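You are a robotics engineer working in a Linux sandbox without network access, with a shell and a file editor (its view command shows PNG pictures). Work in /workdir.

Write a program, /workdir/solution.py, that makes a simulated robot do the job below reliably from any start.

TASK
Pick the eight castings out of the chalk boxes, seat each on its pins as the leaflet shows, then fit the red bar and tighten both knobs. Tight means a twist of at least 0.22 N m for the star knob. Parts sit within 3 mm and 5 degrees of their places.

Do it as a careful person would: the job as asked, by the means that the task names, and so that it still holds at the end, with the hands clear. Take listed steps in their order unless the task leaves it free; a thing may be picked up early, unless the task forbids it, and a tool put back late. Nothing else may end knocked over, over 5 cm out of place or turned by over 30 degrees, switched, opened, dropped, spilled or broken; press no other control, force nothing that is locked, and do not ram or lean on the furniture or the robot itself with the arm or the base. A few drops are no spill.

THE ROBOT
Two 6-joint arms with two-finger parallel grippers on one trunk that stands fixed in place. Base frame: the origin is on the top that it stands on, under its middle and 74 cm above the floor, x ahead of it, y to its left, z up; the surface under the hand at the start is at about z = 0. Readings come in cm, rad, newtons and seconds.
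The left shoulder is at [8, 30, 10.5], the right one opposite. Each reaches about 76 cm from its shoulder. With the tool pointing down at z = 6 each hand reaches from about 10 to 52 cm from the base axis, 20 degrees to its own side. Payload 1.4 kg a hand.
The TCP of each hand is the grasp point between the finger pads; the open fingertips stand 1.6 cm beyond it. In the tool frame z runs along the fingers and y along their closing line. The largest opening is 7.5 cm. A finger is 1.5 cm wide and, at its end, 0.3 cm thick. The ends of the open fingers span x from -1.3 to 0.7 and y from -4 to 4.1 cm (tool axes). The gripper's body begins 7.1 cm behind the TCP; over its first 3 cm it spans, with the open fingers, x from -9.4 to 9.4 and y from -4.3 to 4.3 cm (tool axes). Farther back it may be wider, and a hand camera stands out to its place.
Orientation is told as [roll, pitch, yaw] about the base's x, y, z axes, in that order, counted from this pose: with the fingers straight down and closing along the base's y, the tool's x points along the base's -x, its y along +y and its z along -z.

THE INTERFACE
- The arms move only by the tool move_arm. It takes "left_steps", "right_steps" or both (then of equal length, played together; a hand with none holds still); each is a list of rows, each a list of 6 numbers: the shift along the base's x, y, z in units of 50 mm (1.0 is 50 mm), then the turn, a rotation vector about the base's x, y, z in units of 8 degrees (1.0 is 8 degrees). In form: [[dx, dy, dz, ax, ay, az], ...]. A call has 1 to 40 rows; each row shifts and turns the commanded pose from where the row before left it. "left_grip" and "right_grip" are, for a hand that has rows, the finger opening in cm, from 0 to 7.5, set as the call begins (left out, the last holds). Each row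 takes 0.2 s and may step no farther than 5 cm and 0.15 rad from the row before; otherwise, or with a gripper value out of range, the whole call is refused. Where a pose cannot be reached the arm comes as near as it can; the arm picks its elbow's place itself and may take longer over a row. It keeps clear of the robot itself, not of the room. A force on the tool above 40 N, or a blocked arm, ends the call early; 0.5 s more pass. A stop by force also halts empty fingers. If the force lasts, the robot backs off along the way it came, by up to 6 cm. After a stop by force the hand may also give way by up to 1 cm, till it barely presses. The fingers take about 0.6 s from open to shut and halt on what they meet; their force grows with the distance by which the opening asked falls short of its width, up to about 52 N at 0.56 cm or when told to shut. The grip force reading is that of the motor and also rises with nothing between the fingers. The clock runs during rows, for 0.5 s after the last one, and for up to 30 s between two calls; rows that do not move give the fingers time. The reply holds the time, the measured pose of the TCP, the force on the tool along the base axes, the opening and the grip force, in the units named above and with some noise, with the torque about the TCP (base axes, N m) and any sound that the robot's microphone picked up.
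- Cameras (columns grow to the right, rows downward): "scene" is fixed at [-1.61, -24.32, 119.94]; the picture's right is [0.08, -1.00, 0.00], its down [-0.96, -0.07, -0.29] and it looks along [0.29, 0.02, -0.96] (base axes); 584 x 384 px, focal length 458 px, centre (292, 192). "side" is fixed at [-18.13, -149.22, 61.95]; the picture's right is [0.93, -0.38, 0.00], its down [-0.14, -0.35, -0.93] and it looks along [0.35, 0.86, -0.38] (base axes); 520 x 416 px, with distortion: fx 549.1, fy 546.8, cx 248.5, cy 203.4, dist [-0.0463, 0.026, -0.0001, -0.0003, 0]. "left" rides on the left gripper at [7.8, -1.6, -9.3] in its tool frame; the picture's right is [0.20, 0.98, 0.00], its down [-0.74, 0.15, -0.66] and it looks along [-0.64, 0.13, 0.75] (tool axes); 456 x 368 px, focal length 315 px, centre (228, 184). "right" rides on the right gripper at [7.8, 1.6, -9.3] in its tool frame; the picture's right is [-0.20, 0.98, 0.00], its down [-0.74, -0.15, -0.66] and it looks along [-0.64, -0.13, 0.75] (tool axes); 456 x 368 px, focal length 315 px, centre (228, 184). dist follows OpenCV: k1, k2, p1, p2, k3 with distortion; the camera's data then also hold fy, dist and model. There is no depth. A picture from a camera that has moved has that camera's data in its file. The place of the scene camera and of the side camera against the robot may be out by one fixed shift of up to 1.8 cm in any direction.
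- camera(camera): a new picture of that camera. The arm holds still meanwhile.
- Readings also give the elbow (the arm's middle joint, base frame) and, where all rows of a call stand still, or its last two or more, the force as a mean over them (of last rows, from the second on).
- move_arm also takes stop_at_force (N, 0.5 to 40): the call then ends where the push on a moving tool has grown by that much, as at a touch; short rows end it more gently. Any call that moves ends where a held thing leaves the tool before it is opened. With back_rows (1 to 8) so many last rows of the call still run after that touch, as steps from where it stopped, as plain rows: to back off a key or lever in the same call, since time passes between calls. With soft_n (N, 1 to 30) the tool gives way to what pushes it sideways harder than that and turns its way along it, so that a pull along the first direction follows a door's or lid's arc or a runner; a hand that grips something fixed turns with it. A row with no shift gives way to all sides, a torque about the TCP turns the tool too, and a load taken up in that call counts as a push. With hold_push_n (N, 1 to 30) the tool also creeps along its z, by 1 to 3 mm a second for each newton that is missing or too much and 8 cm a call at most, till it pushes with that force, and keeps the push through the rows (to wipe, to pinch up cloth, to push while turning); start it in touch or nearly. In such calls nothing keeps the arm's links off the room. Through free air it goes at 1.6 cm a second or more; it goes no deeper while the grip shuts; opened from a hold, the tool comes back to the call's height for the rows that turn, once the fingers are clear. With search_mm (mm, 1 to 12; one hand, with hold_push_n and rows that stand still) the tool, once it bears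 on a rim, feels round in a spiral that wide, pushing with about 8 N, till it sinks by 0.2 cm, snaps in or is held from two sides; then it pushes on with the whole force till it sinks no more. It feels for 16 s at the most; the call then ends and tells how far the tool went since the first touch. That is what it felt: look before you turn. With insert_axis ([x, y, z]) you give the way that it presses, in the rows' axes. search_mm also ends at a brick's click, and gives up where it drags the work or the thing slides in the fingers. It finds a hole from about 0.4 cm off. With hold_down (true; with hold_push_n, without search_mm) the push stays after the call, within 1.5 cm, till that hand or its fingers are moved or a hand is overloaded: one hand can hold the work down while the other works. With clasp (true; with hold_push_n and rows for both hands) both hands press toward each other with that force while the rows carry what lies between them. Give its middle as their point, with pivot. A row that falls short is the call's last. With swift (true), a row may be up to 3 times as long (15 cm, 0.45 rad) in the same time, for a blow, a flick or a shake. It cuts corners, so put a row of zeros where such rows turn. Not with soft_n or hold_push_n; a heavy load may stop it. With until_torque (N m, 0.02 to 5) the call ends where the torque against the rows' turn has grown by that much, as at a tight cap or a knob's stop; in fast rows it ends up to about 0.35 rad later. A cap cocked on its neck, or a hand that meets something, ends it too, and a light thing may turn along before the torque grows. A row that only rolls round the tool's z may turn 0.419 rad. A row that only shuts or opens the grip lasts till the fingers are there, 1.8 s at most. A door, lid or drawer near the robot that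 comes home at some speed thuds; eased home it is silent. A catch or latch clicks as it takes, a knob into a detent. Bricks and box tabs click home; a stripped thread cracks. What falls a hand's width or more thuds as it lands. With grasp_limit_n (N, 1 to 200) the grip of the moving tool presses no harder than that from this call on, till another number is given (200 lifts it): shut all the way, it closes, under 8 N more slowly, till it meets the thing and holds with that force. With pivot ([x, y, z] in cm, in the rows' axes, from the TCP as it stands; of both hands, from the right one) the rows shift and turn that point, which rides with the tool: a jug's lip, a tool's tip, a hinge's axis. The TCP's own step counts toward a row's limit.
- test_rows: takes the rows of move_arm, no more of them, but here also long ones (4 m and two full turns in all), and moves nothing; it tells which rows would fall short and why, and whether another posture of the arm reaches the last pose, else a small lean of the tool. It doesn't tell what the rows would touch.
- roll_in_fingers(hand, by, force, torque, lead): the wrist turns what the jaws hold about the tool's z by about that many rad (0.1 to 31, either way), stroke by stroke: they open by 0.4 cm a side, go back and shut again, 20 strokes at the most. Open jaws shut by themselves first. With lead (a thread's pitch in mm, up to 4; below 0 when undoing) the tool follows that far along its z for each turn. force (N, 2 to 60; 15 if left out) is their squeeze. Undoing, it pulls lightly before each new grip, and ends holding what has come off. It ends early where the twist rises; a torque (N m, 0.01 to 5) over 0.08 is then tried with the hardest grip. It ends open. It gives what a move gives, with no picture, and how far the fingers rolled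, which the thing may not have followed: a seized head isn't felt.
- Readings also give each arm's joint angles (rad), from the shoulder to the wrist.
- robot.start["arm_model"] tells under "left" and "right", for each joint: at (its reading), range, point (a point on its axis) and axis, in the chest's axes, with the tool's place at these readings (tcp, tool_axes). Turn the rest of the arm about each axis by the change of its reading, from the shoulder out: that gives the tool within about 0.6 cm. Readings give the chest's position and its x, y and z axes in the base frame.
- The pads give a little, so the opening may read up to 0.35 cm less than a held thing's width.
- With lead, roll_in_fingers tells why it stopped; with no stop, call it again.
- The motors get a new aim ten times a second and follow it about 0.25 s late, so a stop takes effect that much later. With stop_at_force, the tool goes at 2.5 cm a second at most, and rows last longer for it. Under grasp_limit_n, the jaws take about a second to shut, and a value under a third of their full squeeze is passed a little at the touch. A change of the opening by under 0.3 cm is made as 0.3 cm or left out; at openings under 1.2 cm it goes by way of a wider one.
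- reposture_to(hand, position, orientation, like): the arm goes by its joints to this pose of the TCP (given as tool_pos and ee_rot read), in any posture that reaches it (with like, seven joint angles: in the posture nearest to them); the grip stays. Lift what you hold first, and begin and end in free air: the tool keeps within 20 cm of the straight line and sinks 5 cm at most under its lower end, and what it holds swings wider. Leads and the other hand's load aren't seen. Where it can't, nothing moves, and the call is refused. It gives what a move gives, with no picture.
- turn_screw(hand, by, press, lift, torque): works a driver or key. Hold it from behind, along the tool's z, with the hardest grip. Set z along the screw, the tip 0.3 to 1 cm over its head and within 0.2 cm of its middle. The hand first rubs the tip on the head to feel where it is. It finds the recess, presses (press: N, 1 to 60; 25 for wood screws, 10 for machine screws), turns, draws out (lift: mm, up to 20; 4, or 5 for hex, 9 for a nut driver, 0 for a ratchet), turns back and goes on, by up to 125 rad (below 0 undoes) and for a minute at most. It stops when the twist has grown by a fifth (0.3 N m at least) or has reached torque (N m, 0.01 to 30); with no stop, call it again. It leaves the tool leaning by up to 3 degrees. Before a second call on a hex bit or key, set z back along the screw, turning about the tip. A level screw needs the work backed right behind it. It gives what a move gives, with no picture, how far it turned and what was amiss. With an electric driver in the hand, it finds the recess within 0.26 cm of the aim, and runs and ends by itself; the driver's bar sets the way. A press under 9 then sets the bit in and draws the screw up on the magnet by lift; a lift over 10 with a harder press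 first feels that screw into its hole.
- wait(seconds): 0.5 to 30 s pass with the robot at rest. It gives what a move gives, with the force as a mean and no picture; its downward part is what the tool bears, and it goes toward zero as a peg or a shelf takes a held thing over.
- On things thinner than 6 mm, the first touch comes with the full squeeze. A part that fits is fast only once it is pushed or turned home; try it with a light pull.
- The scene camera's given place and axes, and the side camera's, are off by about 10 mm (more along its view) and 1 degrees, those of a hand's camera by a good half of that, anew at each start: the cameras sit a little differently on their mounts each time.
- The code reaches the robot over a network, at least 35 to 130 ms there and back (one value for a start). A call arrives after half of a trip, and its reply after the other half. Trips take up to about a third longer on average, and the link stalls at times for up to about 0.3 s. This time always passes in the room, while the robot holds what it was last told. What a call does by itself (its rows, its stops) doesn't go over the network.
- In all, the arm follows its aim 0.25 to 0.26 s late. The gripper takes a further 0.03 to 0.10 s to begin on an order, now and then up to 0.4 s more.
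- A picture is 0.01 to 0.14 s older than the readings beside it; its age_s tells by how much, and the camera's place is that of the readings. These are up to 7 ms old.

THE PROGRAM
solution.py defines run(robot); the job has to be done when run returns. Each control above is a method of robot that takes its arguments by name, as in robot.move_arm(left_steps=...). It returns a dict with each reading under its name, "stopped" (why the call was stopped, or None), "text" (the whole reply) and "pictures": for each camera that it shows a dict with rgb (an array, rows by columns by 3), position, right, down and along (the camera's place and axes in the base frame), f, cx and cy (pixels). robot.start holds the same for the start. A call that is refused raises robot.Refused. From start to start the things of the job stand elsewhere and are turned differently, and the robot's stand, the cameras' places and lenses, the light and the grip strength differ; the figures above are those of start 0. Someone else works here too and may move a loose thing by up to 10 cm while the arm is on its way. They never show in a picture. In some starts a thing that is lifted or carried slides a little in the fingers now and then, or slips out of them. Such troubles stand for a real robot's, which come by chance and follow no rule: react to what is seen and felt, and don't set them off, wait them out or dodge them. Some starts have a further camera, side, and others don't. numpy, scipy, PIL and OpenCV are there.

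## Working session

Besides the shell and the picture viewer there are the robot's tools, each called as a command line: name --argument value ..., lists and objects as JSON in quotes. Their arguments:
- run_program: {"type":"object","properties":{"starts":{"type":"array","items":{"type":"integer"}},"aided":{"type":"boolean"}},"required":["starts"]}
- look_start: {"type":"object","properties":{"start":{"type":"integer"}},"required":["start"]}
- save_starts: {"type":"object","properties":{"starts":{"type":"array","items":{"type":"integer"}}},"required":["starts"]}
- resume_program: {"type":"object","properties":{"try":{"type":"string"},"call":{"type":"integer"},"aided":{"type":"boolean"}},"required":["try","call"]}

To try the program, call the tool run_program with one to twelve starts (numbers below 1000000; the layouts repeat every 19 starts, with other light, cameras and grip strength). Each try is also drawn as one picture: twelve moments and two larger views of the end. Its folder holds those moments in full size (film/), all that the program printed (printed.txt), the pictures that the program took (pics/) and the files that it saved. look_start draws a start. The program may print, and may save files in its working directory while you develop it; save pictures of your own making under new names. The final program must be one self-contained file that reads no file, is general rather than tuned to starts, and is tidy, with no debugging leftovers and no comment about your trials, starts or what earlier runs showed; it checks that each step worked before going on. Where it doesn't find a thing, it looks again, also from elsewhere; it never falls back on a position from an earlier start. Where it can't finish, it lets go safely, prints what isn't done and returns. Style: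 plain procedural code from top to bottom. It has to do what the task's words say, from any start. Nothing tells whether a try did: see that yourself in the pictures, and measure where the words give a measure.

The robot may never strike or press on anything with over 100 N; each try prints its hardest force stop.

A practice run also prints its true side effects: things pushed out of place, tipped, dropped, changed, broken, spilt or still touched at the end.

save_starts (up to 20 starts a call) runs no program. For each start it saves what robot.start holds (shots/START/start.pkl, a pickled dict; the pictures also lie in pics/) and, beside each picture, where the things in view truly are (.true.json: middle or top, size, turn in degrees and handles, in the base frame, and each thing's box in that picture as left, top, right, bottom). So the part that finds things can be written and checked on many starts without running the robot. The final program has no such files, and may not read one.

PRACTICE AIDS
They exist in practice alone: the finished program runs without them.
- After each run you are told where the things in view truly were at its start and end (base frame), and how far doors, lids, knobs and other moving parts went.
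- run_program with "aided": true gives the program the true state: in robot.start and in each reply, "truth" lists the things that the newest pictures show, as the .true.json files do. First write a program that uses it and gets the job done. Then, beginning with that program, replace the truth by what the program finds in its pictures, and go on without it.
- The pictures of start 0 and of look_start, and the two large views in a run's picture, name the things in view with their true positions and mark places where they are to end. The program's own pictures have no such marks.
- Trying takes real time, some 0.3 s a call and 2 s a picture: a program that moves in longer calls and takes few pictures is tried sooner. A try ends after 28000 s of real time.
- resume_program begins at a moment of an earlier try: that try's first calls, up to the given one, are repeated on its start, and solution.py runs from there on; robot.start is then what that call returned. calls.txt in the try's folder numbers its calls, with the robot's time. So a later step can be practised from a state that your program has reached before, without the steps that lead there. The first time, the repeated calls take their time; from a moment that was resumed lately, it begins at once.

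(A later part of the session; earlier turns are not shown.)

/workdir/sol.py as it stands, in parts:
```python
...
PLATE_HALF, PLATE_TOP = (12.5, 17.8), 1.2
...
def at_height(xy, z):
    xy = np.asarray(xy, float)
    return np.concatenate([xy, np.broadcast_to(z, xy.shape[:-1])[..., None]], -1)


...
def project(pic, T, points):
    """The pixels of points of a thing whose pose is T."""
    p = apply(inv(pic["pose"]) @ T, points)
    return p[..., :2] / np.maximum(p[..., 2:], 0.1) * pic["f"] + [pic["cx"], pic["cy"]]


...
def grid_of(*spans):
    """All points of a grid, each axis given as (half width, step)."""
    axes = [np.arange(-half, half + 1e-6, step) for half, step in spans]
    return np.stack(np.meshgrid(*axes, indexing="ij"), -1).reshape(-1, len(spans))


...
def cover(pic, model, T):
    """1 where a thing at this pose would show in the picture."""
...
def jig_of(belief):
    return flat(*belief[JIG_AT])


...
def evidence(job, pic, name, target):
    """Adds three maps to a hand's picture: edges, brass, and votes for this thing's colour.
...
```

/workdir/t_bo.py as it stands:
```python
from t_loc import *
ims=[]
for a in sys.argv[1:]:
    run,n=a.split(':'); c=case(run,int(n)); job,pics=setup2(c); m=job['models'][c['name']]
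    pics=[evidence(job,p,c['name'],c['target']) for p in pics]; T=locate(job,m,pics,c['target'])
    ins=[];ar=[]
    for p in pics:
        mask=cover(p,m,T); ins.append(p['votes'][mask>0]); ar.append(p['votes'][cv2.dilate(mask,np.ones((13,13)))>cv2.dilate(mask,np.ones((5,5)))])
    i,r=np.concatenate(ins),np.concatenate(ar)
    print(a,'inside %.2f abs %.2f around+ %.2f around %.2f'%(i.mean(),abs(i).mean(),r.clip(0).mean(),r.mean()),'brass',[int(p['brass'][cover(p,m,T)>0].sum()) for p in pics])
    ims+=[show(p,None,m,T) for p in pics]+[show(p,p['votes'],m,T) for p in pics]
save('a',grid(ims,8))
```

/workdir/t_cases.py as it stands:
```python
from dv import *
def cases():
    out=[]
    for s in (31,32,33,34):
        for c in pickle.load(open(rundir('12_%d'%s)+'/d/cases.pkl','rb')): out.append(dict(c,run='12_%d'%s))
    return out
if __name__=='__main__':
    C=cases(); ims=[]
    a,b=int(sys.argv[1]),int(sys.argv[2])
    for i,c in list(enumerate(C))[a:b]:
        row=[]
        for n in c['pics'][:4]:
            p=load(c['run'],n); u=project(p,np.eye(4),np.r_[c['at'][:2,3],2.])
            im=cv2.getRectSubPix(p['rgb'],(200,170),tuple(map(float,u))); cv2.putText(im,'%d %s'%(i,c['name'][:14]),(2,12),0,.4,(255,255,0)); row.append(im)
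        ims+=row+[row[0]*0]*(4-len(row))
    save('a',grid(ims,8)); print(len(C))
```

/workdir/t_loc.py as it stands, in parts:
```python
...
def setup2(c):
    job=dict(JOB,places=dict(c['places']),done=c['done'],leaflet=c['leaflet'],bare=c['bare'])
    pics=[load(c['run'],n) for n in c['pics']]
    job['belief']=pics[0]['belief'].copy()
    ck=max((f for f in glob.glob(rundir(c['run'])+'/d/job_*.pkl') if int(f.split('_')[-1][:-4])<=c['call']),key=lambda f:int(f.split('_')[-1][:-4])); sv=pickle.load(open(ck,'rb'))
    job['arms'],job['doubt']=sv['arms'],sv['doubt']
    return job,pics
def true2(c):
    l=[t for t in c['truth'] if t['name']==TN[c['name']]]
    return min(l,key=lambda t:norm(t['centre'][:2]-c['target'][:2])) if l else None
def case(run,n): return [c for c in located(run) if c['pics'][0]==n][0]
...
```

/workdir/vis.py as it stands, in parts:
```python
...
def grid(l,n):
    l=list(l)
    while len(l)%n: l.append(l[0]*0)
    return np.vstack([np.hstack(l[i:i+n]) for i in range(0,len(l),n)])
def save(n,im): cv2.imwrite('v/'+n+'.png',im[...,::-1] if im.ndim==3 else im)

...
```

run_program --starts '[114,141,144,148,149,150,151,152,153,154,155,156]' --aided true

```text
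start 114: the program ran to its end; ended at 2095 s after 891 calls; force stops 0; side effects: none; picture: runs/023_start114/film.png
truly, at the start (base frame, cm): left-hand steering arm middle [35.5, -70.9, 1.0], turned -126.0 degrees; right-hand hub carrier middle [8.8, -13.2, 1.0], turned -136.0 degrees; drop link middle [29.6, 23.8, 1.0], turned -66.0 degrees; right-hand caliper bracket middle [13.3, -53.4, 1.0], turned 97.0 degrees; left-hand caliper bracket middle [32.9, 2.0, 1.0], turned -108.0 degrees; wishbone middle [45.4, -49.8, 1.0], turned 66.0 degrees; right-hand steering arm middle [11.7, 15.3, 1.0], turned -167.0 degrees; left-hand hub carrier middle [50.8, -72.1, 1.0], turned -7.0 degrees; keeper bar middle [50.5, -19.4, 1.2], turned -90.0 degrees; star knob middle [50.0, 12.3, 1.4], turned 14.0 degrees; star knob middle [63.4, -58.9, 1.4], turned 2.0 degrees; calculator middle [66.5, 31.0, 1.0], turned -102.0 degrees
truly, at the end (base frame, cm): left-hand steering arm middle [37.7, -14.2, 2.8], turned -90.0 degrees; right-hand hub carrier middle [37.6, -21.3, 2.8], turned -90.0 degrees; drop link middle [37.7, -28.6, 2.8], turned -90.0 degrees; right-hand caliper bracket middle [37.7, -35.8, 2.8], turned -90.0 degrees; left-hand caliper bracket middle [26.3, -14.2, 2.8], turned 90.0 degrees; wishbone middle [26.6, -21.4, 2.8], turned 90.0 degrees; right-hand steering arm middle [26.4, -28.6, 2.8], turned 90.0 degrees; left-hand hub carrier middle [26.4, -35.8, 2.8], turned 90.0 degrees; keeper bar middle [32.0, -25.0, 5.0], turned 90.0 degrees; star knob middle [32.0, -9.2, 6.0], turned -45.0 degrees; star knob middle [32.0, -40.8, 6.0], turned 59.0 degrees
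Done: castings seated, bar fitted, both knobs tight.

start 141: the program ran to its end; ended at 1426 s after 644 calls; force stops 0; side effects: none; picture: runs/023_start141/film.png
truly, at the start (base frame, cm): left-hand steering arm middle [42.6, -52.4, 1.0], turned -41.0 degrees; right-hand hub carrier middle [54.2, 23.4, 1.0], turned -24.0 degrees; drop link middle [41.9, 26.9, 1.0], turned 6.0 degrees; right-hand caliper bracket middle [14.1, -42.1, 1.0], turned 91.0 degrees; left-hand caliper bracket middle [13.9, 0.5, 1.0], turned -40.0 degrees; wishbone middle [60.4, -48.9, 1.0], turned -59.0 degrees; right-hand steering arm middle [24.2, 28.9, 1.0], turned -146.0 degrees; left-hand hub carrier middle [28.4, -49.0, 1.0], turned 50.0 degrees; keeper bar middle [49.8, -6.3, 1.2], turned 95.0 degrees; star knob middle [22.6, 10.3, 1.4], turned 77.0 degrees; star knob middle [41.6, -36.3, 1.4], turned 104.0 degrees; calculator middle [66.5, 41.0, 1.0], turned -102.0 degrees
truly, at the end (base frame, cm): left-hand steering arm middle [37.7, -4.2, 2.8], turned -90.0 degrees; right-hand hub carrier middle [37.6, -11.4, 2.8], turned -90.0 degrees; drop link middle [37.7, -18.6, 2.8], turned -90.0 degrees; right-hand caliper bracket middle [37.6, -25.8, 2.8], turned -90.0 degrees; left-hand caliper bracket middle [26.3, -4.2, 2.8], turned 90.0 degrees; wishbone middle [26.6, -11.4, 2.8], turned 90.0 degrees; right-hand steering arm middle [26.4, -18.6, 2.8], turned 90.0 degrees; left-hand hub carrier middle [26.4, -25.8, 2.8], turned 90.0 degrees; keeper bar middle [32.1, -15.1, 5.0], turned -90.0 degrees; star knob middle [32.0, 0.8, 6.0], turned 105.0 degrees; star knob middle [32.0, -30.8, 6.0], turned 150.0 degrees
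Done: castings seated, bar fitted, both knobs tight.

start 144: the program ran to its end; ended at 2767 s after 1154 calls; force stops 0; side effects: none; picture: runs/023_start144/film.png
truly, at the start (base frame, cm): left-hand steering arm middle [42.6, -30.1, 1.0], turned -19.0 degrees; right-hand hub carrier middle [23.5, 45.2, 1.0], turned -14.0 degrees; drop link middle [15.0, 59.6, 1.0], turned 142.0 degrees; right-hand caliper bracket middle [8.6, -13.8, 1.0], turned 58.0 degrees; left-hand caliper bracket middle [48.9, 47.8, 1.0], turned -40.0 degrees; wishbone middle [28.5, -14.2, 1.0], turned -159.0 degrees; right-hand steering arm middle [2.5, 49.2, 1.0], turned 121.0 degrees; left-hand hub carrier middle [24.4, -35.7, 1.0], turned -52.0 degrees; keeper bar middle [45.2, 15.9, 1.2], turned -97.0 degrees; star knob middle [35.3, 51.6, 1.4], turned 114.0 degrees; star knob middle [53.9, -16.4, 1.4], turned -138.0 degrees; pin jig leaflet middle [61.4, 17.1, 13.3], turned -90.0 degrees; tape measure middle [63.5, -41.0, 3.3], turned -60.0 degrees
truly, at the end (base frame, cm): left-hand steering arm middle [32.7, 25.9, 2.8], turned -90.0 degrees; right-hand hub carrier middle [32.6, 18.6, 2.8], turned -91.0 degrees; drop link middle [32.7, 11.5, 2.8], turned -90.0 degrees; right-hand caliper bracket middle [32.7, 4.2, 2.8], turned -90.0 degrees; left-hand caliper bracket middle [21.3, 25.8, 2.8], turned 90.0 degrees; wishbone middle [21.7, 18.6, 2.8], turned 90.0 degrees; right-hand steering arm middle [21.4, 11.4, 2.8], turned 90.0 degrees; left-hand hub carrier middle [21.4, 4.2, 2.8], turned 90.0 degrees; keeper bar middle [27.0, 15.1, 5.0], turned -90.0 degrees; star knob middle [27.0, 30.8, 6.0], turned 89.0 degrees; star knob middle [27.0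, -0.8, 6.0], turned -43.0 degrees
Done: castings seated, bar fitted, both knobs tight.

start 148: the program ran to its end; ended at 1770 s after 752 calls; force stops 0; side effects: none; picture: runs/023_start148/film.png
truly, at the start (base frame, cm): left-hand steering arm middle [41.1, -33.1, 1.0], turned 175.0 degrees; right-hand hub carrier middle [13.6, 14.5, 1.0], turned 129.0 degrees; drop link middle [56.2, 28.3, 1.0], turned -74.0 degrees; right-hand caliper bracket middle [21.4, -31.4, 1.0], turned 100.0 degrees; left-hand caliper bracket middle [40.8, 23.7, 1.0], turned 48.0 degrees; wishbone middle [25.0, -47.3, 1.0], turned 99.0 degrees; right-hand steering arm middle [27.7, 26.1, 1.0], turned -37.0 degrees; left-hand hub carrier middle [53.4, -47.8, 1.0], turned -72.0 degrees; keeper bar middle [50.2, -8.3, 1.2], turned 88.0 degrees; star knob middle [41.3, 14.3, 1.4], turned 39.0 degrees; star knob middle [62.5, -33.8, 1.4], turned 11.0 degrees; calculator middle [66.5, 51.0, 1.0], turned -102.0 degrees; pin jig leaflet middle [65.6, -8.0, 13.3], turned -88.0 degrees
truly, at the end (base frame, cm): left-hand steering arm middle [37.7, 5.8, 2.8], turned -90.0 degrees; right-hand hub carrier middle [37.7, -1.4, 2.8], turned -89.0 degrees; drop link middle [37.7, -8.6, 2.8], turned -90.0 degrees; right-hand caliper bracket middle [37.7, -15.8, 2.8], turned -90.0 degrees; left-hand caliper bracket middle [26.3, 5.8, 2.8], turned 90.0 degrees; wishbone middle [26.6, -1.4, 2.8], turned 90.0 degrees; right-hand steering arm middle [26.4, -8.6, 2.8], turned 90.0 degrees; left-hand hub carrier middle [26.4, -15.8, 2.8], turned 90.0 degrees; keeper bar middle [32.0, -5.1, 5.0], turned -90.0 degrees; star knob middle [32.0, 10.8, 6.0], turned 44.0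 degrees; star knob middle [32.0, -20.8, 6.0], turned -15.0 degrees
Done: castings seated, bar fitted, both knobs tight.

start 149: the program ran to its end; ended at 1998 s after 882 calls; force stops 0; side effects: none; picture: runs/023_start149/film.png
truly, at the start (base frame, cm): left-hand steering arm middle [37.1, -23.8, 1.0], turned -163.0 degrees; right-hand hub carrier middle [15.4, 48.1, 1.0], turned 25.0 degrees; drop link middle [1.1, 47.8, 1.0], turned 96.0 degrees; right-hand caliper bracket middle [13.2, -0.2, 1.0], turned -92.0 degrees; left-hand caliper bracket middle [31.9, 59.2, 1.0], turned -49.0 degrees; wishbone middle [22.0, -28.9, 1.0], turned 56.0 degrees; right-hand steering arm middle [16.8, 70.6, 1.0], turned 109.0 degrees; left-hand hub carrier middle [22.6, -14.9, 1.0], turned -71.0 degrees; keeper bar middle [45.7, 26.4, 1.2], turned -92.0 degrees; star knob middle [35.3, 40.8, 1.4], turned -147.0 degrees; star knob middle [42.3, -11.2, 1.4], turned 101.0 degrees; pin jig leaflet middle [61.2, 19.4, 13.3], turned -93.0 degrees; tape measure middle [63.5, -36.0, 3.3], turned -60.0 degrees
truly, at the end (base frame, cm): left-hand steering arm middle [32.7, 30.8, 2.8], turned -90.0 degrees; right-hand hub carrier middle [32.6, 23.6, 2.8], turned -90.0 degrees; drop link middle [32.7, 16.4, 2.8], turned -90.0 degrees; right-hand caliper bracket middle [32.7, 9.2, 2.8], turned -90.0 degrees; left-hand caliper bracket middle [21.3, 30.8, 2.8], turned 90.0 degrees; wishbone middle [21.6, 23.6, 2.8], turned 90.0 degrees; right-hand steering arm middle [21.4, 16.4, 2.8], turned 90.0 degrees; left-hand hub carrier middle [21.4, 9.2, 2.8], turned 91.0 degrees; keeper bar middle [27.0, 20.0, 5.0], turned 90.0 degrees; star knob middle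 [27.0, 35.8, 6.0], turned -17.0 degrees; star knob middle [27.0, 4.2, 6.0], turned 163.0 degrees
Done: castings seated, bar fitted, both knobs tight.

start 150: the program ran to its end; ended at 2776 s after 1163 calls; force stops 0; side effects: none; picture: runs/023_start150/film.png
truly, at the start (base frame, cm): left-hand steering arm middle [40.6, -13.8, 1.0], turned -111.0 degrees; right-hand hub carrier middle [25.0, 57.9, 1.0], turned -168.0 degrees; drop link middle [-0.8, 51.1, 1.0], turned 26.0 degrees; right-hand caliper bracket middle [14.4, 5.5, 1.0], turned -159.0 degrees; left-hand caliper bracket middle [51.4, 57.7, 1.0], turned -74.0 degrees; wishbone middle [36.5, 3.5, 1.0], turned -64.0 degrees; right-hand steering arm middle [29.7, 78.2, 1.0], turned -55.0 degrees; left-hand hub carrier middle [20.3, -9.7, 1.0], turned -49.0 degrees; keeper bar middle [43.5, 29.6, 1.2], turned -90.0 degrees; star knob middle [39.9, 58.1, 1.4], turned 138.0 degrees; star knob middle [51.8, 2.5, 1.4], turned 167.0 degrees; pin jig leaflet middle [60.9, 29.6, 13.3], turned -93.0 degrees; tape measure middle [63.5, -26.0, 3.3], turned -60.0 degrees
truly, at the end (base frame, cm): left-hand steering arm middle [32.7, 40.8, 2.8], turned -90.0 degrees; right-hand hub carrier middle [32.6, 33.6, 2.8], turned -91.0 degrees; drop link middle [32.7, 26.4, 2.8], turned -90.0 degrees; right-hand caliper bracket middle [32.7, 19.2, 2.8], turned -90.0 degrees; left-hand caliper bracket middle [21.3, 40.8, 2.8], turned 90.0 degrees; wishbone middle [21.6, 33.6, 2.8], turned 90.0 degrees; right-hand steering arm middle [21.3, 26.4, 2.8], turned 90.0 degrees; left-hand hub carrier middle [21.4, 19.2, 2.8], turned 90.0 degrees; keeper bar middle [27.0, 30.1, 5.0], turned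 90.0 degrees; star knob middle [27.0, 45.8, 6.0], turned -165.0 degrees; star knob middle [25.2, 17.1, 6.0], turned -79.0 degrees
Not done: right knob

start 151: the program ran to its end; ended at 1858 s after 798 calls; force stops 0; side effects: none; picture: runs/023_start151/film.png
truly, at the start (base frame, cm): left-hand steering arm middle [26.5, -55.3, 1.0], turned 108.0 degrees; right-hand hub carrier middle [13.3, 0.3, 1.0], turned 42.0 degrees; drop link middle [40.3, 17.6, 1.0], turned 11.0 degrees; right-hand caliper bracket middle [30.5, -38.5, 1.0], turned -58.0 degrees; left-hand caliper bracket middle [21.9, 19.2, 1.0], turned -92.0 degrees; wishbone middle [45.0, -39.8, 1.0], turned 90.0 degrees; right-hand steering arm middle [29.6, 35.1, 1.0], turned -77.0 degrees; left-hand hub carrier middle [15.8, -42.7, 1.0], turned -94.0 degrees; keeper bar middle [48.3, -9.0, 1.2], turned -92.0 degrees; star knob middle [33.2, 14.3, 1.4], turned -107.0 degrees; star knob middle [56.4, -49.6, 1.4], turned 143.0 degrees; pin jig leaflet middle [65.5, -17.2, 13.3], turned -87.0 degrees; calculator middle [66.5, 41.0, 1.0], turned -102.0 degrees
truly, at the end (base frame, cm): left-hand steering arm middle [37.7, -4.2, 2.8], turned -90.0 degrees; right-hand hub carrier middle [37.6, -11.4, 2.8], turned -90.0 degrees; drop link middle [37.7, -18.6, 2.8], turned -90.0 degrees; right-hand caliper bracket middle [37.7, -25.8, 2.8], turned -90.0 degrees; left-hand caliper bracket middle [26.3, -4.2, 2.8], turned 90.0 degrees; wishbone middle [26.7, -11.4, 2.8], turned 90.0 degrees; right-hand steering arm middle [26.3, -18.6, 2.8], turned 90.0 degrees; left-hand hub carrier middle [26.4, -25.8, 2.8], turned 90.0 degrees; keeper bar middle [32.0, -15.1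, 5.0], turned 90.0 degrees; star knob middle [32.0, 0.8, 6.0], turned 134.0 degrees; star knob middle [32.0, -30.8, 6.0], turned 89.0 degrees
Done: castings seated, bar fitted, both knobs tight.

start 152: the program ran to its end; ended at 2243 s after 984 calls; force stops 0; side effects: none; picture: runs/023_start152/film.png
truly, at the start (base frame, cm): left-hand steering arm middle [35.5, -70.9, 1.0], turned -126.0 degrees; right-hand hub carrier middle [8.8, -13.2, 1.0], turned -136.0 degrees; drop link middle [29.6, 23.8, 1.0], turned -66.0 degrees; right-hand caliper bracket middle [13.3, -53.4, 1.0], turned 97.0 degrees; left-hand caliper bracket middle [32.9, 2.0, 1.0], turned -108.0 degrees; wishbone middle [45.4, -49.8, 1.0], turned 66.0 degrees; right-hand steering arm middle [11.7, 15.3, 1.0], turned -167.0 degrees; left-hand hub carrier middle [50.8, -72.1, 1.0], turned -7.0 degrees; keeper bar middle [50.5, -19.4, 1.2], turned -90.0 degrees; star knob middle [50.0, 12.3, 1.4], turned 14.0 degrees; star knob middle [63.4, -58.9, 1.4], turned 2.0 degrees; calculator middle [66.5, 31.0, 1.0], turned -102.0 degrees
truly, at the end (base frame, cm): left-hand steering arm middle [37.6, -14.2, 2.8], turned -89.0 degrees; right-hand hub carrier middle [37.6, -21.4, 2.8], turned -90.0 degrees; drop link middle [37.7, -28.6, 2.8], turned -90.0 degrees; right-hand caliper bracket middle [37.7, -35.8, 2.8], turned -89.0 degrees; left-hand caliper bracket middle [26.3, -14.2, 2.8], turned 90.0 degrees; wishbone middle [26.7, -21.4, 2.8], turned 90.0 degrees; right-hand steering arm middle [26.4, -28.6, 2.8], turned 90.0 degrees; left-hand hub carrier middle [26.4, -35.8, 2.8], turned 90.0 degrees; keeper bar middle [32.0, -25.0, 5.0], turned -90.0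 degrees; star knob middle [32.0, -9.2, 6.0], turned 14.0 degrees; star knob middle [32.0, -40.8, 6.0], turned 2.0 degrees
Done: castings seated, bar fitted, both knobs tight.

start 153: the program ran to its end; ended at 2520 s after 1066 calls; force stops 0; side effects: none; picture: runs/023_start153/film.png
truly, at the start (base frame, cm): left-hand steering arm middle [26.4, -60.5, 1.0], turned 120.0 degrees; right-hand hub carrier middle [13.1, -13.8, 1.0], turned -16.0 degrees; drop link middle [47.5, 15.2, 1.0], turned 165.0 degrees; right-hand caliper bracket middle [17.0, -47.1, 1.0], turned 106.0 degrees; left-hand caliper bracket middle [45.1, -1.8, 1.0], turned 72.0 degrees; wishbone middle [54.3, -50.2, 1.0], turned -71.0 degrees; right-hand steering arm middle [9.0, 10.3, 1.0], turned 0.0 degrees; left-hand hub carrier middle [7.7, -63.1, 1.0], turned -151.0 degrees; keeper bar middle [47.9, -26.5, 1.2], turned -93.0 degrees; star knob middle [37.8, 7.0, 1.4], turned 147.0 degrees; star knob middle [46.4, -68.8, 1.4], turned 44.0 degrees; pin jig leaflet middle [65.0, -19.0, 13.3], turned -91.0 degrees; calculator middle [66.5, 31.0, 1.0], turned -102.0 degrees
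truly, at the end (base frame, cm): left-hand steering arm middle [37.7, -14.2, 2.8], turned -90.0 degrees; right-hand hub carrier middle [37.6, -21.4, 2.8], turned -90.0 degrees; drop link middle [37.7, -28.6, 2.8], turned -90.0 degrees; right-hand caliper bracket middle [37.7, -35.8, 2.8], turned -90.0 degrees; left-hand caliper bracket middle [26.3, -14.2, 2.8], turned 90.0 degrees; wishbone middle [26.7, -21.4, 2.8], turned 90.0 degrees; right-hand steering arm middle [26.3, -28.6, 2.8], turned 90.0 degrees; left-hand hub carrier middle [26.4, -35.8, 2.8], turned 90.0 degrees; keeper bar middle [32.1, -25.1, 5.0], turned 90.0 degrees; star knob middle [32.0, -9.2, 6.0], turned 62.0 degrees; star knob middle [28.5, -32.8, 4.2], turned -142.0 degrees
Not done: right knob

start 154: the program ran to its end; ended at 2106 s after 906 calls; force stops 0; side effects: none; picture: runs/023_start154/film.png
truly, at the start (base frame, cm): left-hand steering arm middle [44.0, -63.0, 1.0], turned 89.0 degrees; right-hand hub carrier middle [4.7, -12.2, 1.0], turned 85.0 degrees; drop link middle [49.4, 16.4, 1.0], turned -91.0 degrees; right-hand caliper bracket middle [8.4, -62.0, 1.0], turned 105.0 degrees; left-hand caliper bracket middle [31.8, 4.1, 1.0], turned 34.0 degrees; wishbone middle [31.2, -62.6, 1.0], turned -173.0 degrees; right-hand steering arm middle [16.3, 11.1, 1.0], turned 66.0 degrees; left-hand hub carrier middle [29.9, -49.2, 1.0], turned -12.0 degrees; keeper bar middle [48.7, -32.6, 1.2], turned -90.0 degrees; star knob middle [60.9, 2.9, 1.4], turned 85.0 degrees; star knob middle [52.9, -56.5, 1.4], turned 111.0 degrees; calculator middle [66.5, 31.0, 1.0], turned -102.0 degrees
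truly, at the end (base frame, cm): left-hand steering arm middle [37.7, -14.2, 2.8], turned -90.0 degrees; right-hand hub carrier middle [37.6, -21.4, 2.8], turned -89.0 degrees; drop link middle [37.7, -28.6, 2.8], turned -90.0 degrees; right-hand caliper bracket middle [37.8, -35.8, 2.8], turned -90.0 degrees; left-hand caliper bracket middle [26.3, -14.2, 2.8], turned 90.0 degrees; wishbone middle [26.6, -21.4, 2.8], turned 90.0 degrees; right-hand steering arm middle [26.4, -28.6, 2.8], turned 90.0 degrees; left-hand hub carrier middle [26.4, -35.8, 2.8], turned 90.0 degrees; keeper bar middle [32.0, -25.1, 5.0], turned -90.0 degrees; star knob middle [32.0, -9.2, 6.0], turned 59.0 degrees; star knob middle [32.0, -40.8, 6.0], turned 123.0 degrees
Done: castings seated, bar fitted, both knobs tight.

start 155: the program ran to its end; ended at 2294 s after 956 calls; force stops 0; side effects: none; picture: runs/023_start155/film.png
truly, at the start (base frame, cm): left-hand steering arm middle [57.3, -21.1, 1.0], turned -175.0 degrees; right-hand hub carrier middle [9.7, 11.4, 1.0], turned -149.0 degrees; drop link middle [47.5, 49.7, 1.0], turned 154.0 degrees; right-hand caliper bracket middle [17.5, -13.2, 1.0], turned -105.0 degrees; left-hand caliper bracket middle [32.6, 39.1, 1.0], turned -64.0 degrees; wishbone middle [46.8, -28.8, 1.0], turned 161.0 degrees; right-hand steering arm middle [22.9, 60.3, 1.0], turned 21.0 degrees; left-hand hub carrier middle [35.5, -15.5, 1.0], turned 138.0 degrees; keeper bar middle [48.9, 16.1, 1.2], turned -85.0 degrees; star knob middle [37.4, 54.6, 1.4], turned 3.0 degrees; star knob middle [47.1, -7.4, 1.4], turned 49.0 degrees; pin jig leaflet middle [64.6, 12.6, 13.3], turned -92.0 degrees; tape measure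 middle [68.5, -46.0, 3.3], turned -60.0 degrees
truly, at the end (base frame, cm): left-hand steering arm middle [37.7, 20.8, 2.8], turned -90.0 degrees; right-hand hub carrier middle [37.6, 13.5, 2.8], turned -90.0 degrees; drop link middle [37.7, 6.4, 2.8], turned -90.0 degrees; right-hand caliper bracket middle [37.7, -0.8, 2.8], turned -90.0 degrees; left-hand caliper bracket middle [26.3, 20.8, 2.8], turned 90.0 degrees; wishbone middle [26.7, 13.6, 2.8], turned 90.0 degrees; right-hand steering arm middle [26.4, 6.4, 2.8], turned 90.0 degrees; left-hand hub carrier middle [26.4, -0.8, 2.8], turned 90.0 degrees; keeper bar middle [32.0, 10.0, 5.0], turned -90.0 degrees; star knob middle [32.0, 25.8, 6.0], turned 15.0 degrees; star knob middle [32.0, -5.8, 6.0], turned -104.0 degrees
Done: castings seated, bar fitted, both knobs tight.

start 156: the program ran to its end; ended at 2043 s after 843 calls; force stops 0; side effects: none; picture: runs/023_start156/film.png
truly, at the start (base frame, cm): left-hand steering arm middle [27.4, -43.0, 1.0], turned 166.0 degrees; right-hand hub carrier middle [14.3, 14.9, 1.0], turned 26.0 degrees; drop link middle [32.4, 48.3, 1.0], turned 177.0 degrees; right-hand caliper bracket middle [37.7, -28.9, 1.0], turned 68.0 degrees; left-hand caliper bracket middle [37.6, 18.7, 1.0], turned -46.0 degrees; wishbone middle [38.0, -38.6, 1.0], turned 96.0 degrees; right-hand steering arm middle [21.5, 42.4, 1.0], turned 131.0 degrees; left-hand hub carrier middle [14.6, -47.1, 1.0], turned -141.0 degrees; keeper bar middle [49.4, -3.3, 1.2], turned -91.0 degrees; star knob middle [40.1, 38.6, 1.4], turned 107.0 degrees; star knob middle [52.4, -30.3, 1.4], turned -66.0 degrees; calculator middle [66.5, 51.0, 1.0], turned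 -102.0 degrees; pin jig leaflet middle [64.7, -0.4, 13.3], turned -91.0 degrees; tape measure middle [68.5, -61.0, 3.3], turned -60.0 degrees
truly, at the end (base frame, cm): left-hand steering arm middle [37.7, 5.8, 2.8], turned -90.0 degrees; right-hand hub carrier middle [37.6, -1.4, 2.8], turned -90.0 degrees; drop link middle [37.8, -8.6, 2.8], turned -90.0 degrees; right-hand caliper bracket middle [37.7, -15.8, 2.8], turned -90.0 degrees; left-hand caliper bracket middle [26.3, 5.8, 2.8], turned 90.0 degrees; wishbone middle [26.6, -1.4, 2.8], turned 90.0 degrees; right-hand steering arm middle [26.3, -8.6, 2.8], turned 90.0 degrees; left-hand hub carrier middle [26.4, -15.8, 2.8], turned 90.0 degrees; keeper bar middle [32.1, -5.0, 5.0], turned -90.0 degrees; star knob middle [32.0, 10.8, 6.0], turned -61.0 degrees; star knob middle [32.0, -20.8, 6.0], turned 165.0 degrees
Done: castings seated, bar fitted, both knobs tight.
```

```bash
cd /workdir; for s in 150 153; do echo == $s; grep -n "DROPPED right knob" -A400 runs/023_start$s/printed.txt | grep -v " drive \| match \| look " | cut -c1-210 | head -50; done
```

```text
== 150
== 153
```

```bash
cd /workdir; cat pl.py; cat sm.sh; ls runs/023_start150 runs/023_start150/d | head -30; wc runs/023_start150/printed.txt
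```

```text
import sys,re,glob
# pl.py RUN START [from_call [to_call [skip,words]]] : compact log (at most 70 lines)
d=glob.glob('/workdir/runs/%03d_start%s'%(int(sys.argv[1]),sys.argv[2]))[0]
a=int(sys.argv[3]) if len(sys.argv)>3 else 0; b=int(sys.argv[4]) if len(sys.argv)>4 else 10**9
skip=sys.argv[5].split(',') if len(sys.argv)>5 else []; n=0
for l in open(d+'/log.txt'):
    m=re.match(r'\s*(\d+) +\d+\.\d ',l)
    if not m or not a<=int(m[1])<=b or any(s in l for s in skip): continue
    print(re.sub(r' +',' ',l.strip())[:200]); n+=1
    if n>=70: print('...'); break
#!/bin/bash
# sm.sh RUN START... : drop/recover summary
r=$1; shift
for s in "$@"; do echo "== $s"; grep -aE "DROPPED|recover|pics [0-9]|set_upright|STOPPED|Traceback|note_setback" runs/0${r}_start$s/log.txt | grep -v "torque grew" | sed -e 's/  */ /g' -e 's/; the commanded.*//' -e 's/skew=<[^>]*yaw \([-0-9.]*\) tilt \([0-9.]*\)>/sk\1,\2/' | cut -c1-${W:-170} | head -${N:-40}; done
runs/023_start150:
calls.txt
d
film
film.png
log.txt
pics
printed.txt
solution.py

runs/023_start150/d:
001.pkl
002.pkl
003.pkl
004.pkl
005.pkl
006.pkl
007.pkl
008.pkl
009.pkl
010.pkl
011.pkl
012.pkl
013.pkl
014.pkl
015.pkl
016.pkl
017.pkl
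018.pkl
019.pkl
 1  4 21 runs/023_start150/printed.txt
```

```bash
cd /workdir; for s in 150 153; do echo == $s; grep -a "DROPPED right knob" -A2000 runs/023_start$s/log.txt | grep -av " drive \| match \| look " | sed 's/  */ /g'| cut -c1-200 | head -45; done
```

```text
== 150
 914 2037.8 DROPPED right knob jig <24.39 17.04 7.80 yaw 100.3 tilt 2.2>
 914 2037.8 recover right knob <24.39 17.04 0.00 yaw 100.3 tilt 0.0> 18.00
 922 2052.7 jig n 313 0.98 [-0.24 0.29 -0.37] [ 0.19 -0.24 -0.06]
 922 2052.7 jig n 488 0.97 [-0.85 0.15 0.17] [ 0. 0.13 -0.1 ]
 922 2052.7 jig n 644 0.93 [-0.52 0.3 0.3 ] [ 0.1 -0.07 -0.1 ]
 922 2052.7 jig n 403 0.90 [-0.29 0.32 0.11] [-0.06 -0.04 -0.03]
 922 2052.7 locate right knob [24.39 17.04 2.5 ]
 922 2052.7 pics 243 found False [24.61 16.95 5.74] 7 TRUE [27.0, 45.8, 6.0] y-165 t0 [25.2, 17.1, 6.0] y-79 t0
 922 2052.7 => <24.78 16.93 4.37 yaw 43.3 tilt 7.3>
 930 2080.1 jig n 278 0.99 [-0.09 0.67 0.06] [-0.05 0.08 -0.1 ]
 930 2080.1 jig n 260 0.95 [-0.14 -0.15 0.03] [-0.02 -0.16 -0.08]
 930 2080.1 jig n 378 1.00 [-0. 0.42 -0.05] [-0.06 -0.1 0.03]
 930 2080.1 locate right knob [42.39 17.04 2.5 ]
 930 2080.1 pics 247 found False [28.07 23.57 4.55] 62 TRUE [27.0, 45.8, 6.0] y-165 t0 [25.2, 17.1, 6.0] y-79 t0
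 930 2080.1 => <26.92 23.18 3.92 yaw -75.1 tilt 62.6>
 938 2104.1 jig n 613 0.99 [-0.53 -0.05 0.13] [ 0.1 0.06 -0.04]
 938 2104.1 jig n 471 0.98 [-0.14 0.26 0.18] [-0.15 0.17 -0.12]
 938 2104.1 jig n 523 0.98 [0.07 0.48 0.23] [-0.11 -0.02 -0.06]
 938 2104.1 jig n 640 0.98 [0.34 0.55 0.28] [ 0.1 0. -0.05]
 938 2104.1 locate right knob [33.39 32.63 2.5 ]
 938 2104.1 pics 251 found False [31.92 34.64 2.6 ] 52 TRUE [27.0, 45.8, 6.0] y-165 t0 [25.2, 17.1, 6.0] y-79 t0
 938 2104.1 => <33.01 34.73 1.76 yaw -115.2 tilt 52.4>
 939 2114.1 fingers 7.5 gap 7.45 force 0.0
 948 2132.0 jig n 376 0.78 [ 0.18 -0.08 -0.1 ] [0.09 0.05 0.46]
 948 2132.0 jig n 367 0.79 [ 0.13 0.08 -0.08] [ 0.16 -0.04 0.49]
 948 2132.0 jig n 332 0.81 [-0.4 0.43 0.03] [ 0.15 -0.11 0.2 ]
 948 2132.0 jig n 335 0.80 [-0.33 0.38 0.29] [-0.16 0. 0.18]
 948 2132.0 locate right knob [15.39 32.63 2.5 ]
 948 2132.0 pics 255 found False [24.46 17.58 4.64] 38 TRUE [27.0, 45.8, 6.0] y-165 t0 [25.2, 17.1, 6.0] y-79 t0
 948 2132.0 => <25.30 17.44 3.55 yaw 37.8 tilt 38.0>
 956 2150.7 jig n 242 0.86 [0.45 0.2 0.31] [0.26 0.17 0.38]
 956 2150.7 jig n 235 0.87 [0.11 0.23 0.28] [0.14 0.18 0.17]
 956 2150.7 jig n 381 0.94 [0.19 0.8 0.08] [0.18 0.11 0.16]
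 956 2150.7 jig n 216 0.92 [0.03 0.88 0.07] [0.08 0.09 0.15]
 956 2150.7 locate right knob [ 6.39 17.04 2.5 ]
 956 2150.7 pics 259 found False [ 4.63 26.33 1.48] 39 TRUE [27.0, 45.8, 6.0] y-165 t0 [25.2, 17.1, 6.0] y-79 t0
 956 2150.7 => <5.50 26.50 0.43 yaw -144.8 tilt 39.8>
 965 2182.3 jig n 158 0.81 [0.15 1. 0.28] [-0.5 0.36 -0.12]
 965 2182.3 locate right knob [15.39 1.45 2.5 ]
 965 2182.3 pics 263 found False [ 1.44 -0.29 2.28] 126 TRUE [27.0, 45.8, 6.0] y-165 t0 [25.2, 17.1, 6.0] y-79 t0
 965 2182.3 => <0.36 -0.13 3.11 yaw -56.1 tilt 53.0>
 976 2225.7 jig n 150 0.83 [-0.19 0.24 0.03] [ 0.08 0.15 -0.08]
 976 2225.7 locate right knob [33.39 1.45 2.5 ]
 976 2225.7 pics 267 found False [49.6 17.45 1.47] 18 TRUE [27.0, 45.8, 6.0] y-165 t0 [25.2, 17.1, 6.0] y-79 t0
 976 2225.7 => <49.17 17.54 0.16 yaw -82.4 tilt 18.6>
== 153
 841 1867.4 DROPPED right knob jig <27.31 -34.26 7.70 yaw 134.0 tilt 18.7>
 841 1867.4 recover right knob <27.31 -34.26 0.00 yaw 134.0 tilt 0.0> 18.00
 849 1881.2 jig n 384 0.96 [-0.21 0.8 0.09] [ 0.03 0.08 -0.08]
 849 1881.2 jig n 443 0.99 [-0.44 0.31 0.33] [-0.08 0.03 -0.12]
 849 1881.2 jig n 652 0.95 [-0.18 0.08 0.26] [ 0.08 -0.06 -0.02]
 849 1881.2 jig n 516 0.94 [0.15 0.44 0.22] [-0.01 -0.05 0. ]
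 849 1881.2 locate right knob [ 27.31 -34.26 2.5 ]
 849 1881.2 pics 211 found False [ 28.11 -32.88 3.94] 15 TRUE [32.0, -9.2, 6.0] y62 t0 [28.5, -32.8, 4.2] y-142 t16
 849 1881.2 => <28.47 -32.96 2.62 yaw 156.5 tilt 15.5>
 857 1908.4 jig n 522 0.98 [-0.37 0.49 -0.27] [0.12 0.05 0.02]
 857 1908.4 jig n 189 0.97 [-0.32 0.22 -0. ] [ 0.14 0.06 -0. ]
 857 1908.4 jig n 291 0.96 [ 0.09 -0.63 -0.09] [ 0.15 -0.1 -0.08]
 857 1908.4 jig n 365 0.98 [ 0.04 0.2 -0.09] [ 0.02 -0.2 0.08]
 857 1908.4 locate right knob [ 45.31 -34.26 2.5 ]
 857 1908.4 pics 215 found False [ 55.69 -36.26 1.8 ] 88 TRUE [32.0, -9.2, 6.0] y62 t0 [28.5, -32.8, 4.2] y-142 t16
 857 1908.4 => <55.89 -34.90 1.76 yaw -59.0 tilt 88.2>
 865 1932.5 jig n 711 0.96 [-0.22 0.07 0.08] [0.14 0.15 0.06]
 865 1932.5 jig n 487 0.93 [-0.23 0.28 0.15] [-0.08 0.01 0.01]
 865 1932.5 jig n 592 0.97 [ 0.2 -0.01 0.26] [0.16 0. 0.03]
 865 1932.5 jig n 537 0.99 [0.34 0.17 0.2 ] [0.21 0. 0.03]
 865 1932.5 locate right knob [ 36.31 -18.68 2.5 ]
 865 1932.5 pics 219 found False [ 37.37 -20.9 2.68] 27 TRUE [32.0, -9.2, 6.0] y62 t0 [28.5, -32.8, 4.2] y-142 t16
 865 1932.5 => <37.75 -20.38 1.46 yaw 15.2 tilt 27.8>
 873 1961.1 jig n 574 0.92 [0. 0.39 0.09] [-0.06 0.24 -0.03]
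 873 1961.1 jig n 468 0.91 [ 0.06 -0.16 0.2 ] [0.21 0.13 0.07]
 873 1961.1 jig n 488 0.98 [0.54 0.62 0.2 ] [-0.04 0.1 -0.17]
 873 1961.1 jig n 371 0.97 [0.62 0.42 0.13] [ 0.15 0.23 -0.12]
 873 1961.1 locate right knob [ 18.31 -18.68 2.5 ]
 873 1961.1 pics 223 found False [ 7.64 -28.44 1.68] 80 TRUE [32.0, -9.2, 6.0] y62 t0 [28.5, -32.8, 4.2] y-142 t16
 873 1961.1 => <6.30 -28.26 1.46 yaw 91.6 tilt 80.7>
 877 1990.0 reposture_to
 885 1997.1 jig n 210 0.82 [-0.83 0.1 -0.21] [ 0.06 -0.34 0.3 ]
 885 1997.1 jig n 208 0.84 [-0.7 0.14 0.22] [ 0.27 -0.16 0.34]
 885 1997.1 jig n 260 0.84 [-0.65 0.28 -0.07] [ 0.09 -0.21 0.34]
 885 1997.1 jig n 251 0.85 [-0.53 0.41 0.12] [ 0.18 -0.02 0.36]
 885 1997.1 locate right knob [ 9.31 -34.26 2.5 ]
 885 1997.1 pics 227 found False [ 26.01 -25.98 7.45] 43 TRUE [32.0, -9.2, 6.0] y62 t0 [28.5, -32.8, 4.2] y-142 t16
 885 1997.1 => <26.92 -25.75 6.45 yaw 35.2 tilt 43.0>
 894 2029.2 locate right knob [ 18.31 -49.85 2.5 ]
 894 2029.2 pics 231 found False [ 8.02 -35.78 1.48] 48 TRUE [32.0, -9.2, 6.0] y62 t0 [28.5, -32.8, 4.2] y-142 t16
 894 2029.2 => <7.17 -36.38 0.57 yaw 6.6 tilt 48.9>
 902 2051.9 jig n 161 0.91 [ 0.21 -0.04 0.22] [ 0.05 -0.04 0.03]
 902 2051.9 locate right knob [ 36.31 -49.85 2.5 ]
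 902 2051.9 pics 235 found False [ 32.17 -38.1 4.46] 49 TRUE [32.0, -9.2, 6.0] y62 t0 [28.5, -32.8, 4.2] y-142 t16
 902 2051.9 => <31.62 -37.20 3.57 yaw 24.6 tilt 49.7>
```

```bash
cd /workdir; python t_bo.py 23_150:243 23_153:211 23_150:255
```

```text
23_150:243 inside 0.13 abs 0.20 around+ 0.01 around -0.23 brass [0, 0, 0, 11]
23_153:211 inside 0.16 abs 0.24 around+ 0.00 around -0.22 brass [0, 0, 0, 0]
23_150:255 inside 0.03 abs 0.03 around+ 0.01 around -0.08 brass [159, 166, 0, 0]
```

View /workdir/v/a.png

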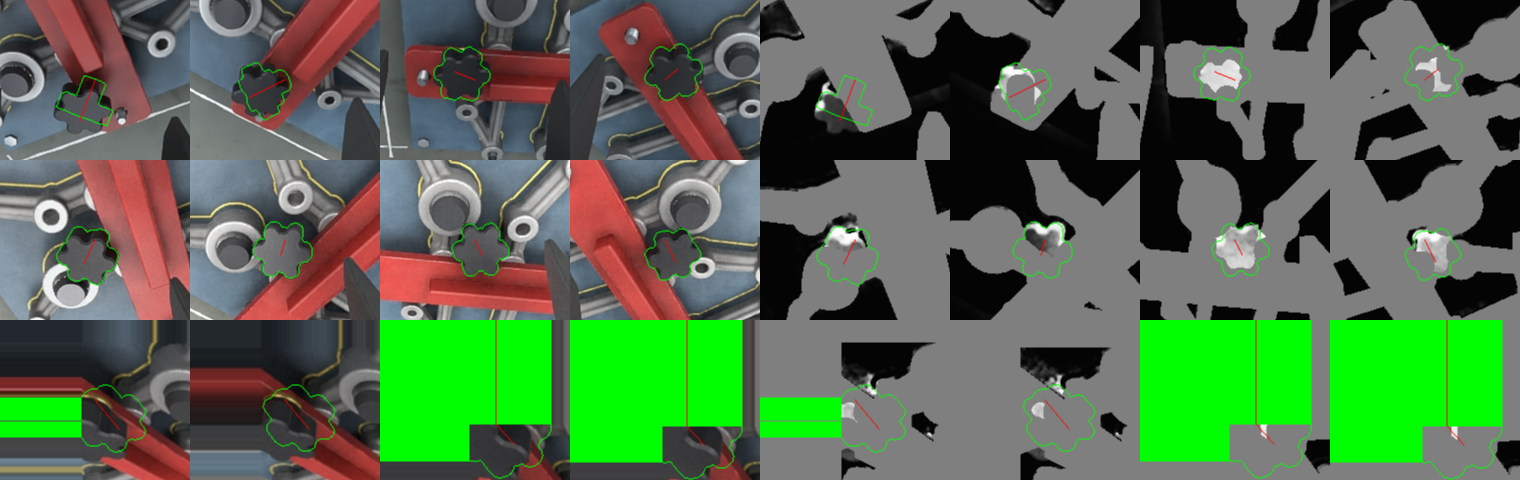

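```bash
cd /workdir; cat src/20_edges.py | head -60; cat t_fall.py | head -50
```

```text
# ---------------------------------------------------------------- pictures and edges

def prepared(picture):
    """Adds the given camera pose and the channels that the finders work on."""
    rgb = picture["rgb"].astype(np.float32)
    axes = Rotation.from_matrix(np.c_[picture["right"], picture["down"], picture["along"]])
    given = shift(*picture["position"])
    given[:3, :3] = axes.as_matrix()
    red, green, blue, shade = (cv2.GaussianBlur(np.log(channel + 30), (0, 0), 0.7)
                               for channel in (*cv2.split(rgb), rgb.mean(2)))
    return dict(picture, given=given, pose=given, colour=rgb, shade=shade, red=red - green, blue=blue - red,
                mauve=(red + blue) / 2 - green, hidden=np.zeros_like(shade))


def project(pic, T, points):
    """The pixels of points of a thing whose pose is T."""
    p = apply(inv(pic["pose"]) @ T, points)
    return p[..., :2] / np.maximum(p[..., 2:], 0.1) * pic["f"] + [pic["cx"], pic["cy"]]


def on_plane(pic, camera, pixels, z):
    """Where the rays of these pixels meet the plane at height z, and how far off that is."""
    rays = at_height((pixels - [pic["cx"], pic["cy"]]) / pic["f"], 1.0) @ camera[:3, :3].T
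    depth = (z - camera[2, 3]) / np.minimum(rays[..., 2], -1e-3)
    return camera[:2, 3] + rays[..., :2] * depth[..., None], depth


def sample(image, pixels):
    if not pixels.size:
        return np.zeros(pixels.shape[:-1], np.float32)
    uv = (pixels.reshape(-1, pixels.shape[-2], 2) - 0.5).astype(np.float32)
    values = [cv2.remap(image, uv[i:i + 30000], None, cv2.INTER_LINEAR, borderMode=cv2.BORDER_REPLICATE)
              for i in range(0, len(uv), 30000)]
    return np.concatenate(values).reshape(pixels.shape[:-1] + image.shape[2:])


def in_sight(pic, pixels):
    rows, columns = pic["hidden"].shape
    inside = ((pixels > 2) & (pixels < [columns - 2, rows - 2])).all(-1)
    return inside & (sample(pic["hidden"], pixels) < 0.5)


def edge_points(points, along, brighter):
    """Edge model: each point with a step along its edge and a step toward the brighter side."""
    return np.stack([points, points + 0.02 * along, points + 0.02 * brighter], 1)


def level_edges(xy, z, brighter):
    return edge_points(at_height(xy, z), at_height(brighter[:, ::-1] * [-1, 1], 0.0), at_height(brighter, 0.0))


def edge_pixels(pic, T, edges):
    uv = project(pic, T, edges)
    normal = (uv[:, 1] - uv[:, 0])[:, ::-1] * [-1, 1]
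    normal *= (np.sign((normal * (uv[:, 2] - uv[:, 0])).sum(1)) / (norm(normal, axis=1) + 1e-9))[:, None]
    return uv[:, 0], normal


from t_cases import *
import time,t7,re
TN={'far steering arm':'left-hand steering arm','far hub carrier':'right-hand hub carrier','drop link':'drop link','far caliper bracket':'right-hand caliper bracket','near caliper bracket':'left-hand caliper bracket','wishbone':'wishbone','near steering arm':'right-hand steering arm','near hub carrier':'left-hand hub carrier','red bar':'keeper bar','left knob':'star knob','right knob':'star knob'}
JOB=t7.getjob(sorted(glob.glob('runs/012_start31/d/job_*.pkl'))[0]); JOB['jig']=jig_model(); JOB['body']=body_model()
def setup(c,found={}):
    job=dict(JOB,places=dict(c['places']),done=c['done'],belief=c['belief'],leaflet=c['leaflet'],bare=c['bare'])
    for n,T in found.get(c['run'],{}).items():
        if n!=c['name']: job['places'][n]=T
    pics=[load(c['run'],n) for n in c['pics']]; ck=max((f for f in glob.glob(rundir(c['run'])+'/d/job_*.pkl')),key=lambda f:int(f.split('_')[-1][:-4])); sv=pickle.load(open(ck,'rb'))
    job['arms'],job['doubt']=sv['arms'],sv['doubt']
    return job,pics
def true(c):
    l=[t for t in c['truth'] if t['name']==TN[c['name']]]
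    return min(l,key=lambda t:norm(t['centre'][:2]-c['at'][:2,3])) if l else None
def show(p,v,m,T,W=(190,160)):
    im=p['rgb'].copy() if v is None else np.dstack([((v+1)*127).astype(np.uint8)]*3)
    cv2.drawContours(im,cv2.findContours(cover(p,m,T),cv2.RETR_LIST,cv2.CHAIN_APPROX_NONE)[0],-1,(0,255,0),1)
    u=project(p,T,[(0,0,0),(0,0,3)]).astype(int); cv2.line(im,tuple(u[0].tolist()),tuple(u[1].tolist()),(255,0,0),1)
    if m['kind']=='bar': return cv2.resize(im,W,interpolation=cv2.INTER_AREA)
    return cv2.getRectSubPix(im,W,tuple(map(float,u[0])))
if __name__=='__main__':
    import sol
    sol.EDGE_W=float(os.environ.get('EW',2))
    C=cases(); ims=[]; found={}
    want=list(map(int,sys.argv[1:])) or range(len(C))
    try: found=pickle.load(open('found.pkl','rb'))
    except FileNotFoundError: pass
    for i in want:
        c=C[i]; job,pics=setup(c,{c['run']:{C[j]['name']:T for j,T in found.items() if j<i and C[j]['run']==c['run']}}); t=time.time(); m=job['models'][c['name']]
        pics=[evidence(job,p,c['name'],c['at'][:3,3]) for p in pics]
        P,S=locate(job,m,pics,c['at'][:3,3]); tr=true(c); T=P[0]
        mk=[cover(p,m,T) for p in pics]; ins=np.concatenate([p['votes'][k>0] for p,k in zip(pics,mk)]); out=np.concatenate([p['votes'][cv2.dilate(k,np.ones((13,13)))>cv2.dilate(k,np.ones((5,5)))] for p,k in zip(pics,mk)])
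        print(i,c['name'][:12],'%.0fs'%(time.time()-t),tr and (tr['centre'],tr['tilt']),np.round(apply(T,(m['relief'].max(0)+m['relief'].min(0))/2),1),'in %.2f/%.2f out %.2f'%(ins.mean(),abs(ins).mean(),np.maximum(out,0).mean()),[(int(tilt_of(T)/DEG),int(s)) for T,s in zip(P[:5],S)],flush=True)
        if len(sys.argv)==1 and i!=3: found[i]=T
        ims+=[show(p,None,m,P[0]) for p in pics]+([show(p,p['votes'],m,P[0]) for p in pics] if len(want)<=10 else [])
    pickle.dump(found,open('found.pkl','wb'))
    save('a',grid(ims,8))
```

```bash
cd /workdir; cat > t_plain.py <<'E'
from t_loc import *
ims=[]
for a in sys.argv[1:]:
    run,n=a.split(':'); c=case(run,int(n)); job,pics=setup2(c); m=job['models'][c['name']]
    pics=[evidence(job,p,c['name'],c['target']) for p in pics]; tr=true2(c); row=[];row2=[]
    for p in pics:
        jig=jig_of(job['belief'])
        plate = cover(p, dict(corners=at_height(grid_of((1, 2), (1, 2)) * PLATE_HALF, 0.0)[None]), jig)
        shade, mauve, blue = (cv2.blur(p[ch], (3, 3)) - np.median(np.r_[0, p[ch][p["hidden"] + off == 0]]) for ch, off in (("shade", 0), ("mauve", plate), ("blue", plate)))
        neutral = 2.6 - abs(blue - 0.02) / 0.045
        plain=((neutral>0.3)&(mauve<.08)&((p['edges']<0.5)&(shade<0.1)|(shade<-.4))).astype(np.uint8)
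        op=cv2.morphologyEx(plain, cv2.MORPH_OPEN, cv2.getStructuringElement(cv2.MORPH_ELLIPSE, (21, 21)))
        u=tuple(map(float,project(p,np.eye(4),np.array(tr['centre']))))
        row.append(cv2.getRectSubPix(p['rgb'],(190,160),u)); row2.append(cv2.getRectSubPix(np.dstack([op*255,plain*128+op*127,plain*128+op*127]),(190,160),u))
        x,y=map(int,u)
        if 5<x<450 and 5<y<360: print(a,'shade %.2f mauve %.3f blue %.3f'%tuple(np.median(i[y-5:y+5,x-5:x+5]) for i in (shade,mauve,blue)))
    ims+=row+row2
save('a',grid(ims,8))
E
python t_plain.py 23_150:243 23_153:211 22_144:226
```

```text
23_150:243 shade -0.19 mauve 0.035 blue 0.036
23_150:243 shade -0.58 mauve 0.037 blue 0.051
23_150:243 shade -0.59 mauve 0.039 blue 0.056
23_150:243 shade -0.59 mauve 0.037 blue 0.048
23_153:211 shade -0.32 mauve 0.034 blue 0.036
23_153:211 shade -0.29 mauve 0.036 blue 0.036
23_153:211 shade -0.50 mauve 0.038 blue 0.047
23_153:211 shade -0.49 mauve 0.035 blue 0.044
22_144:226 shade -0.26 mauve 0.034 blue 0.039
22_144:226 shade -0.42 mauve 0.038 blue 0.051
22_144:226 shade -0.59 mauve 0.032 blue 0.071
22_144:226 shade -0.59 mauve 0.038 blue 0.059
```

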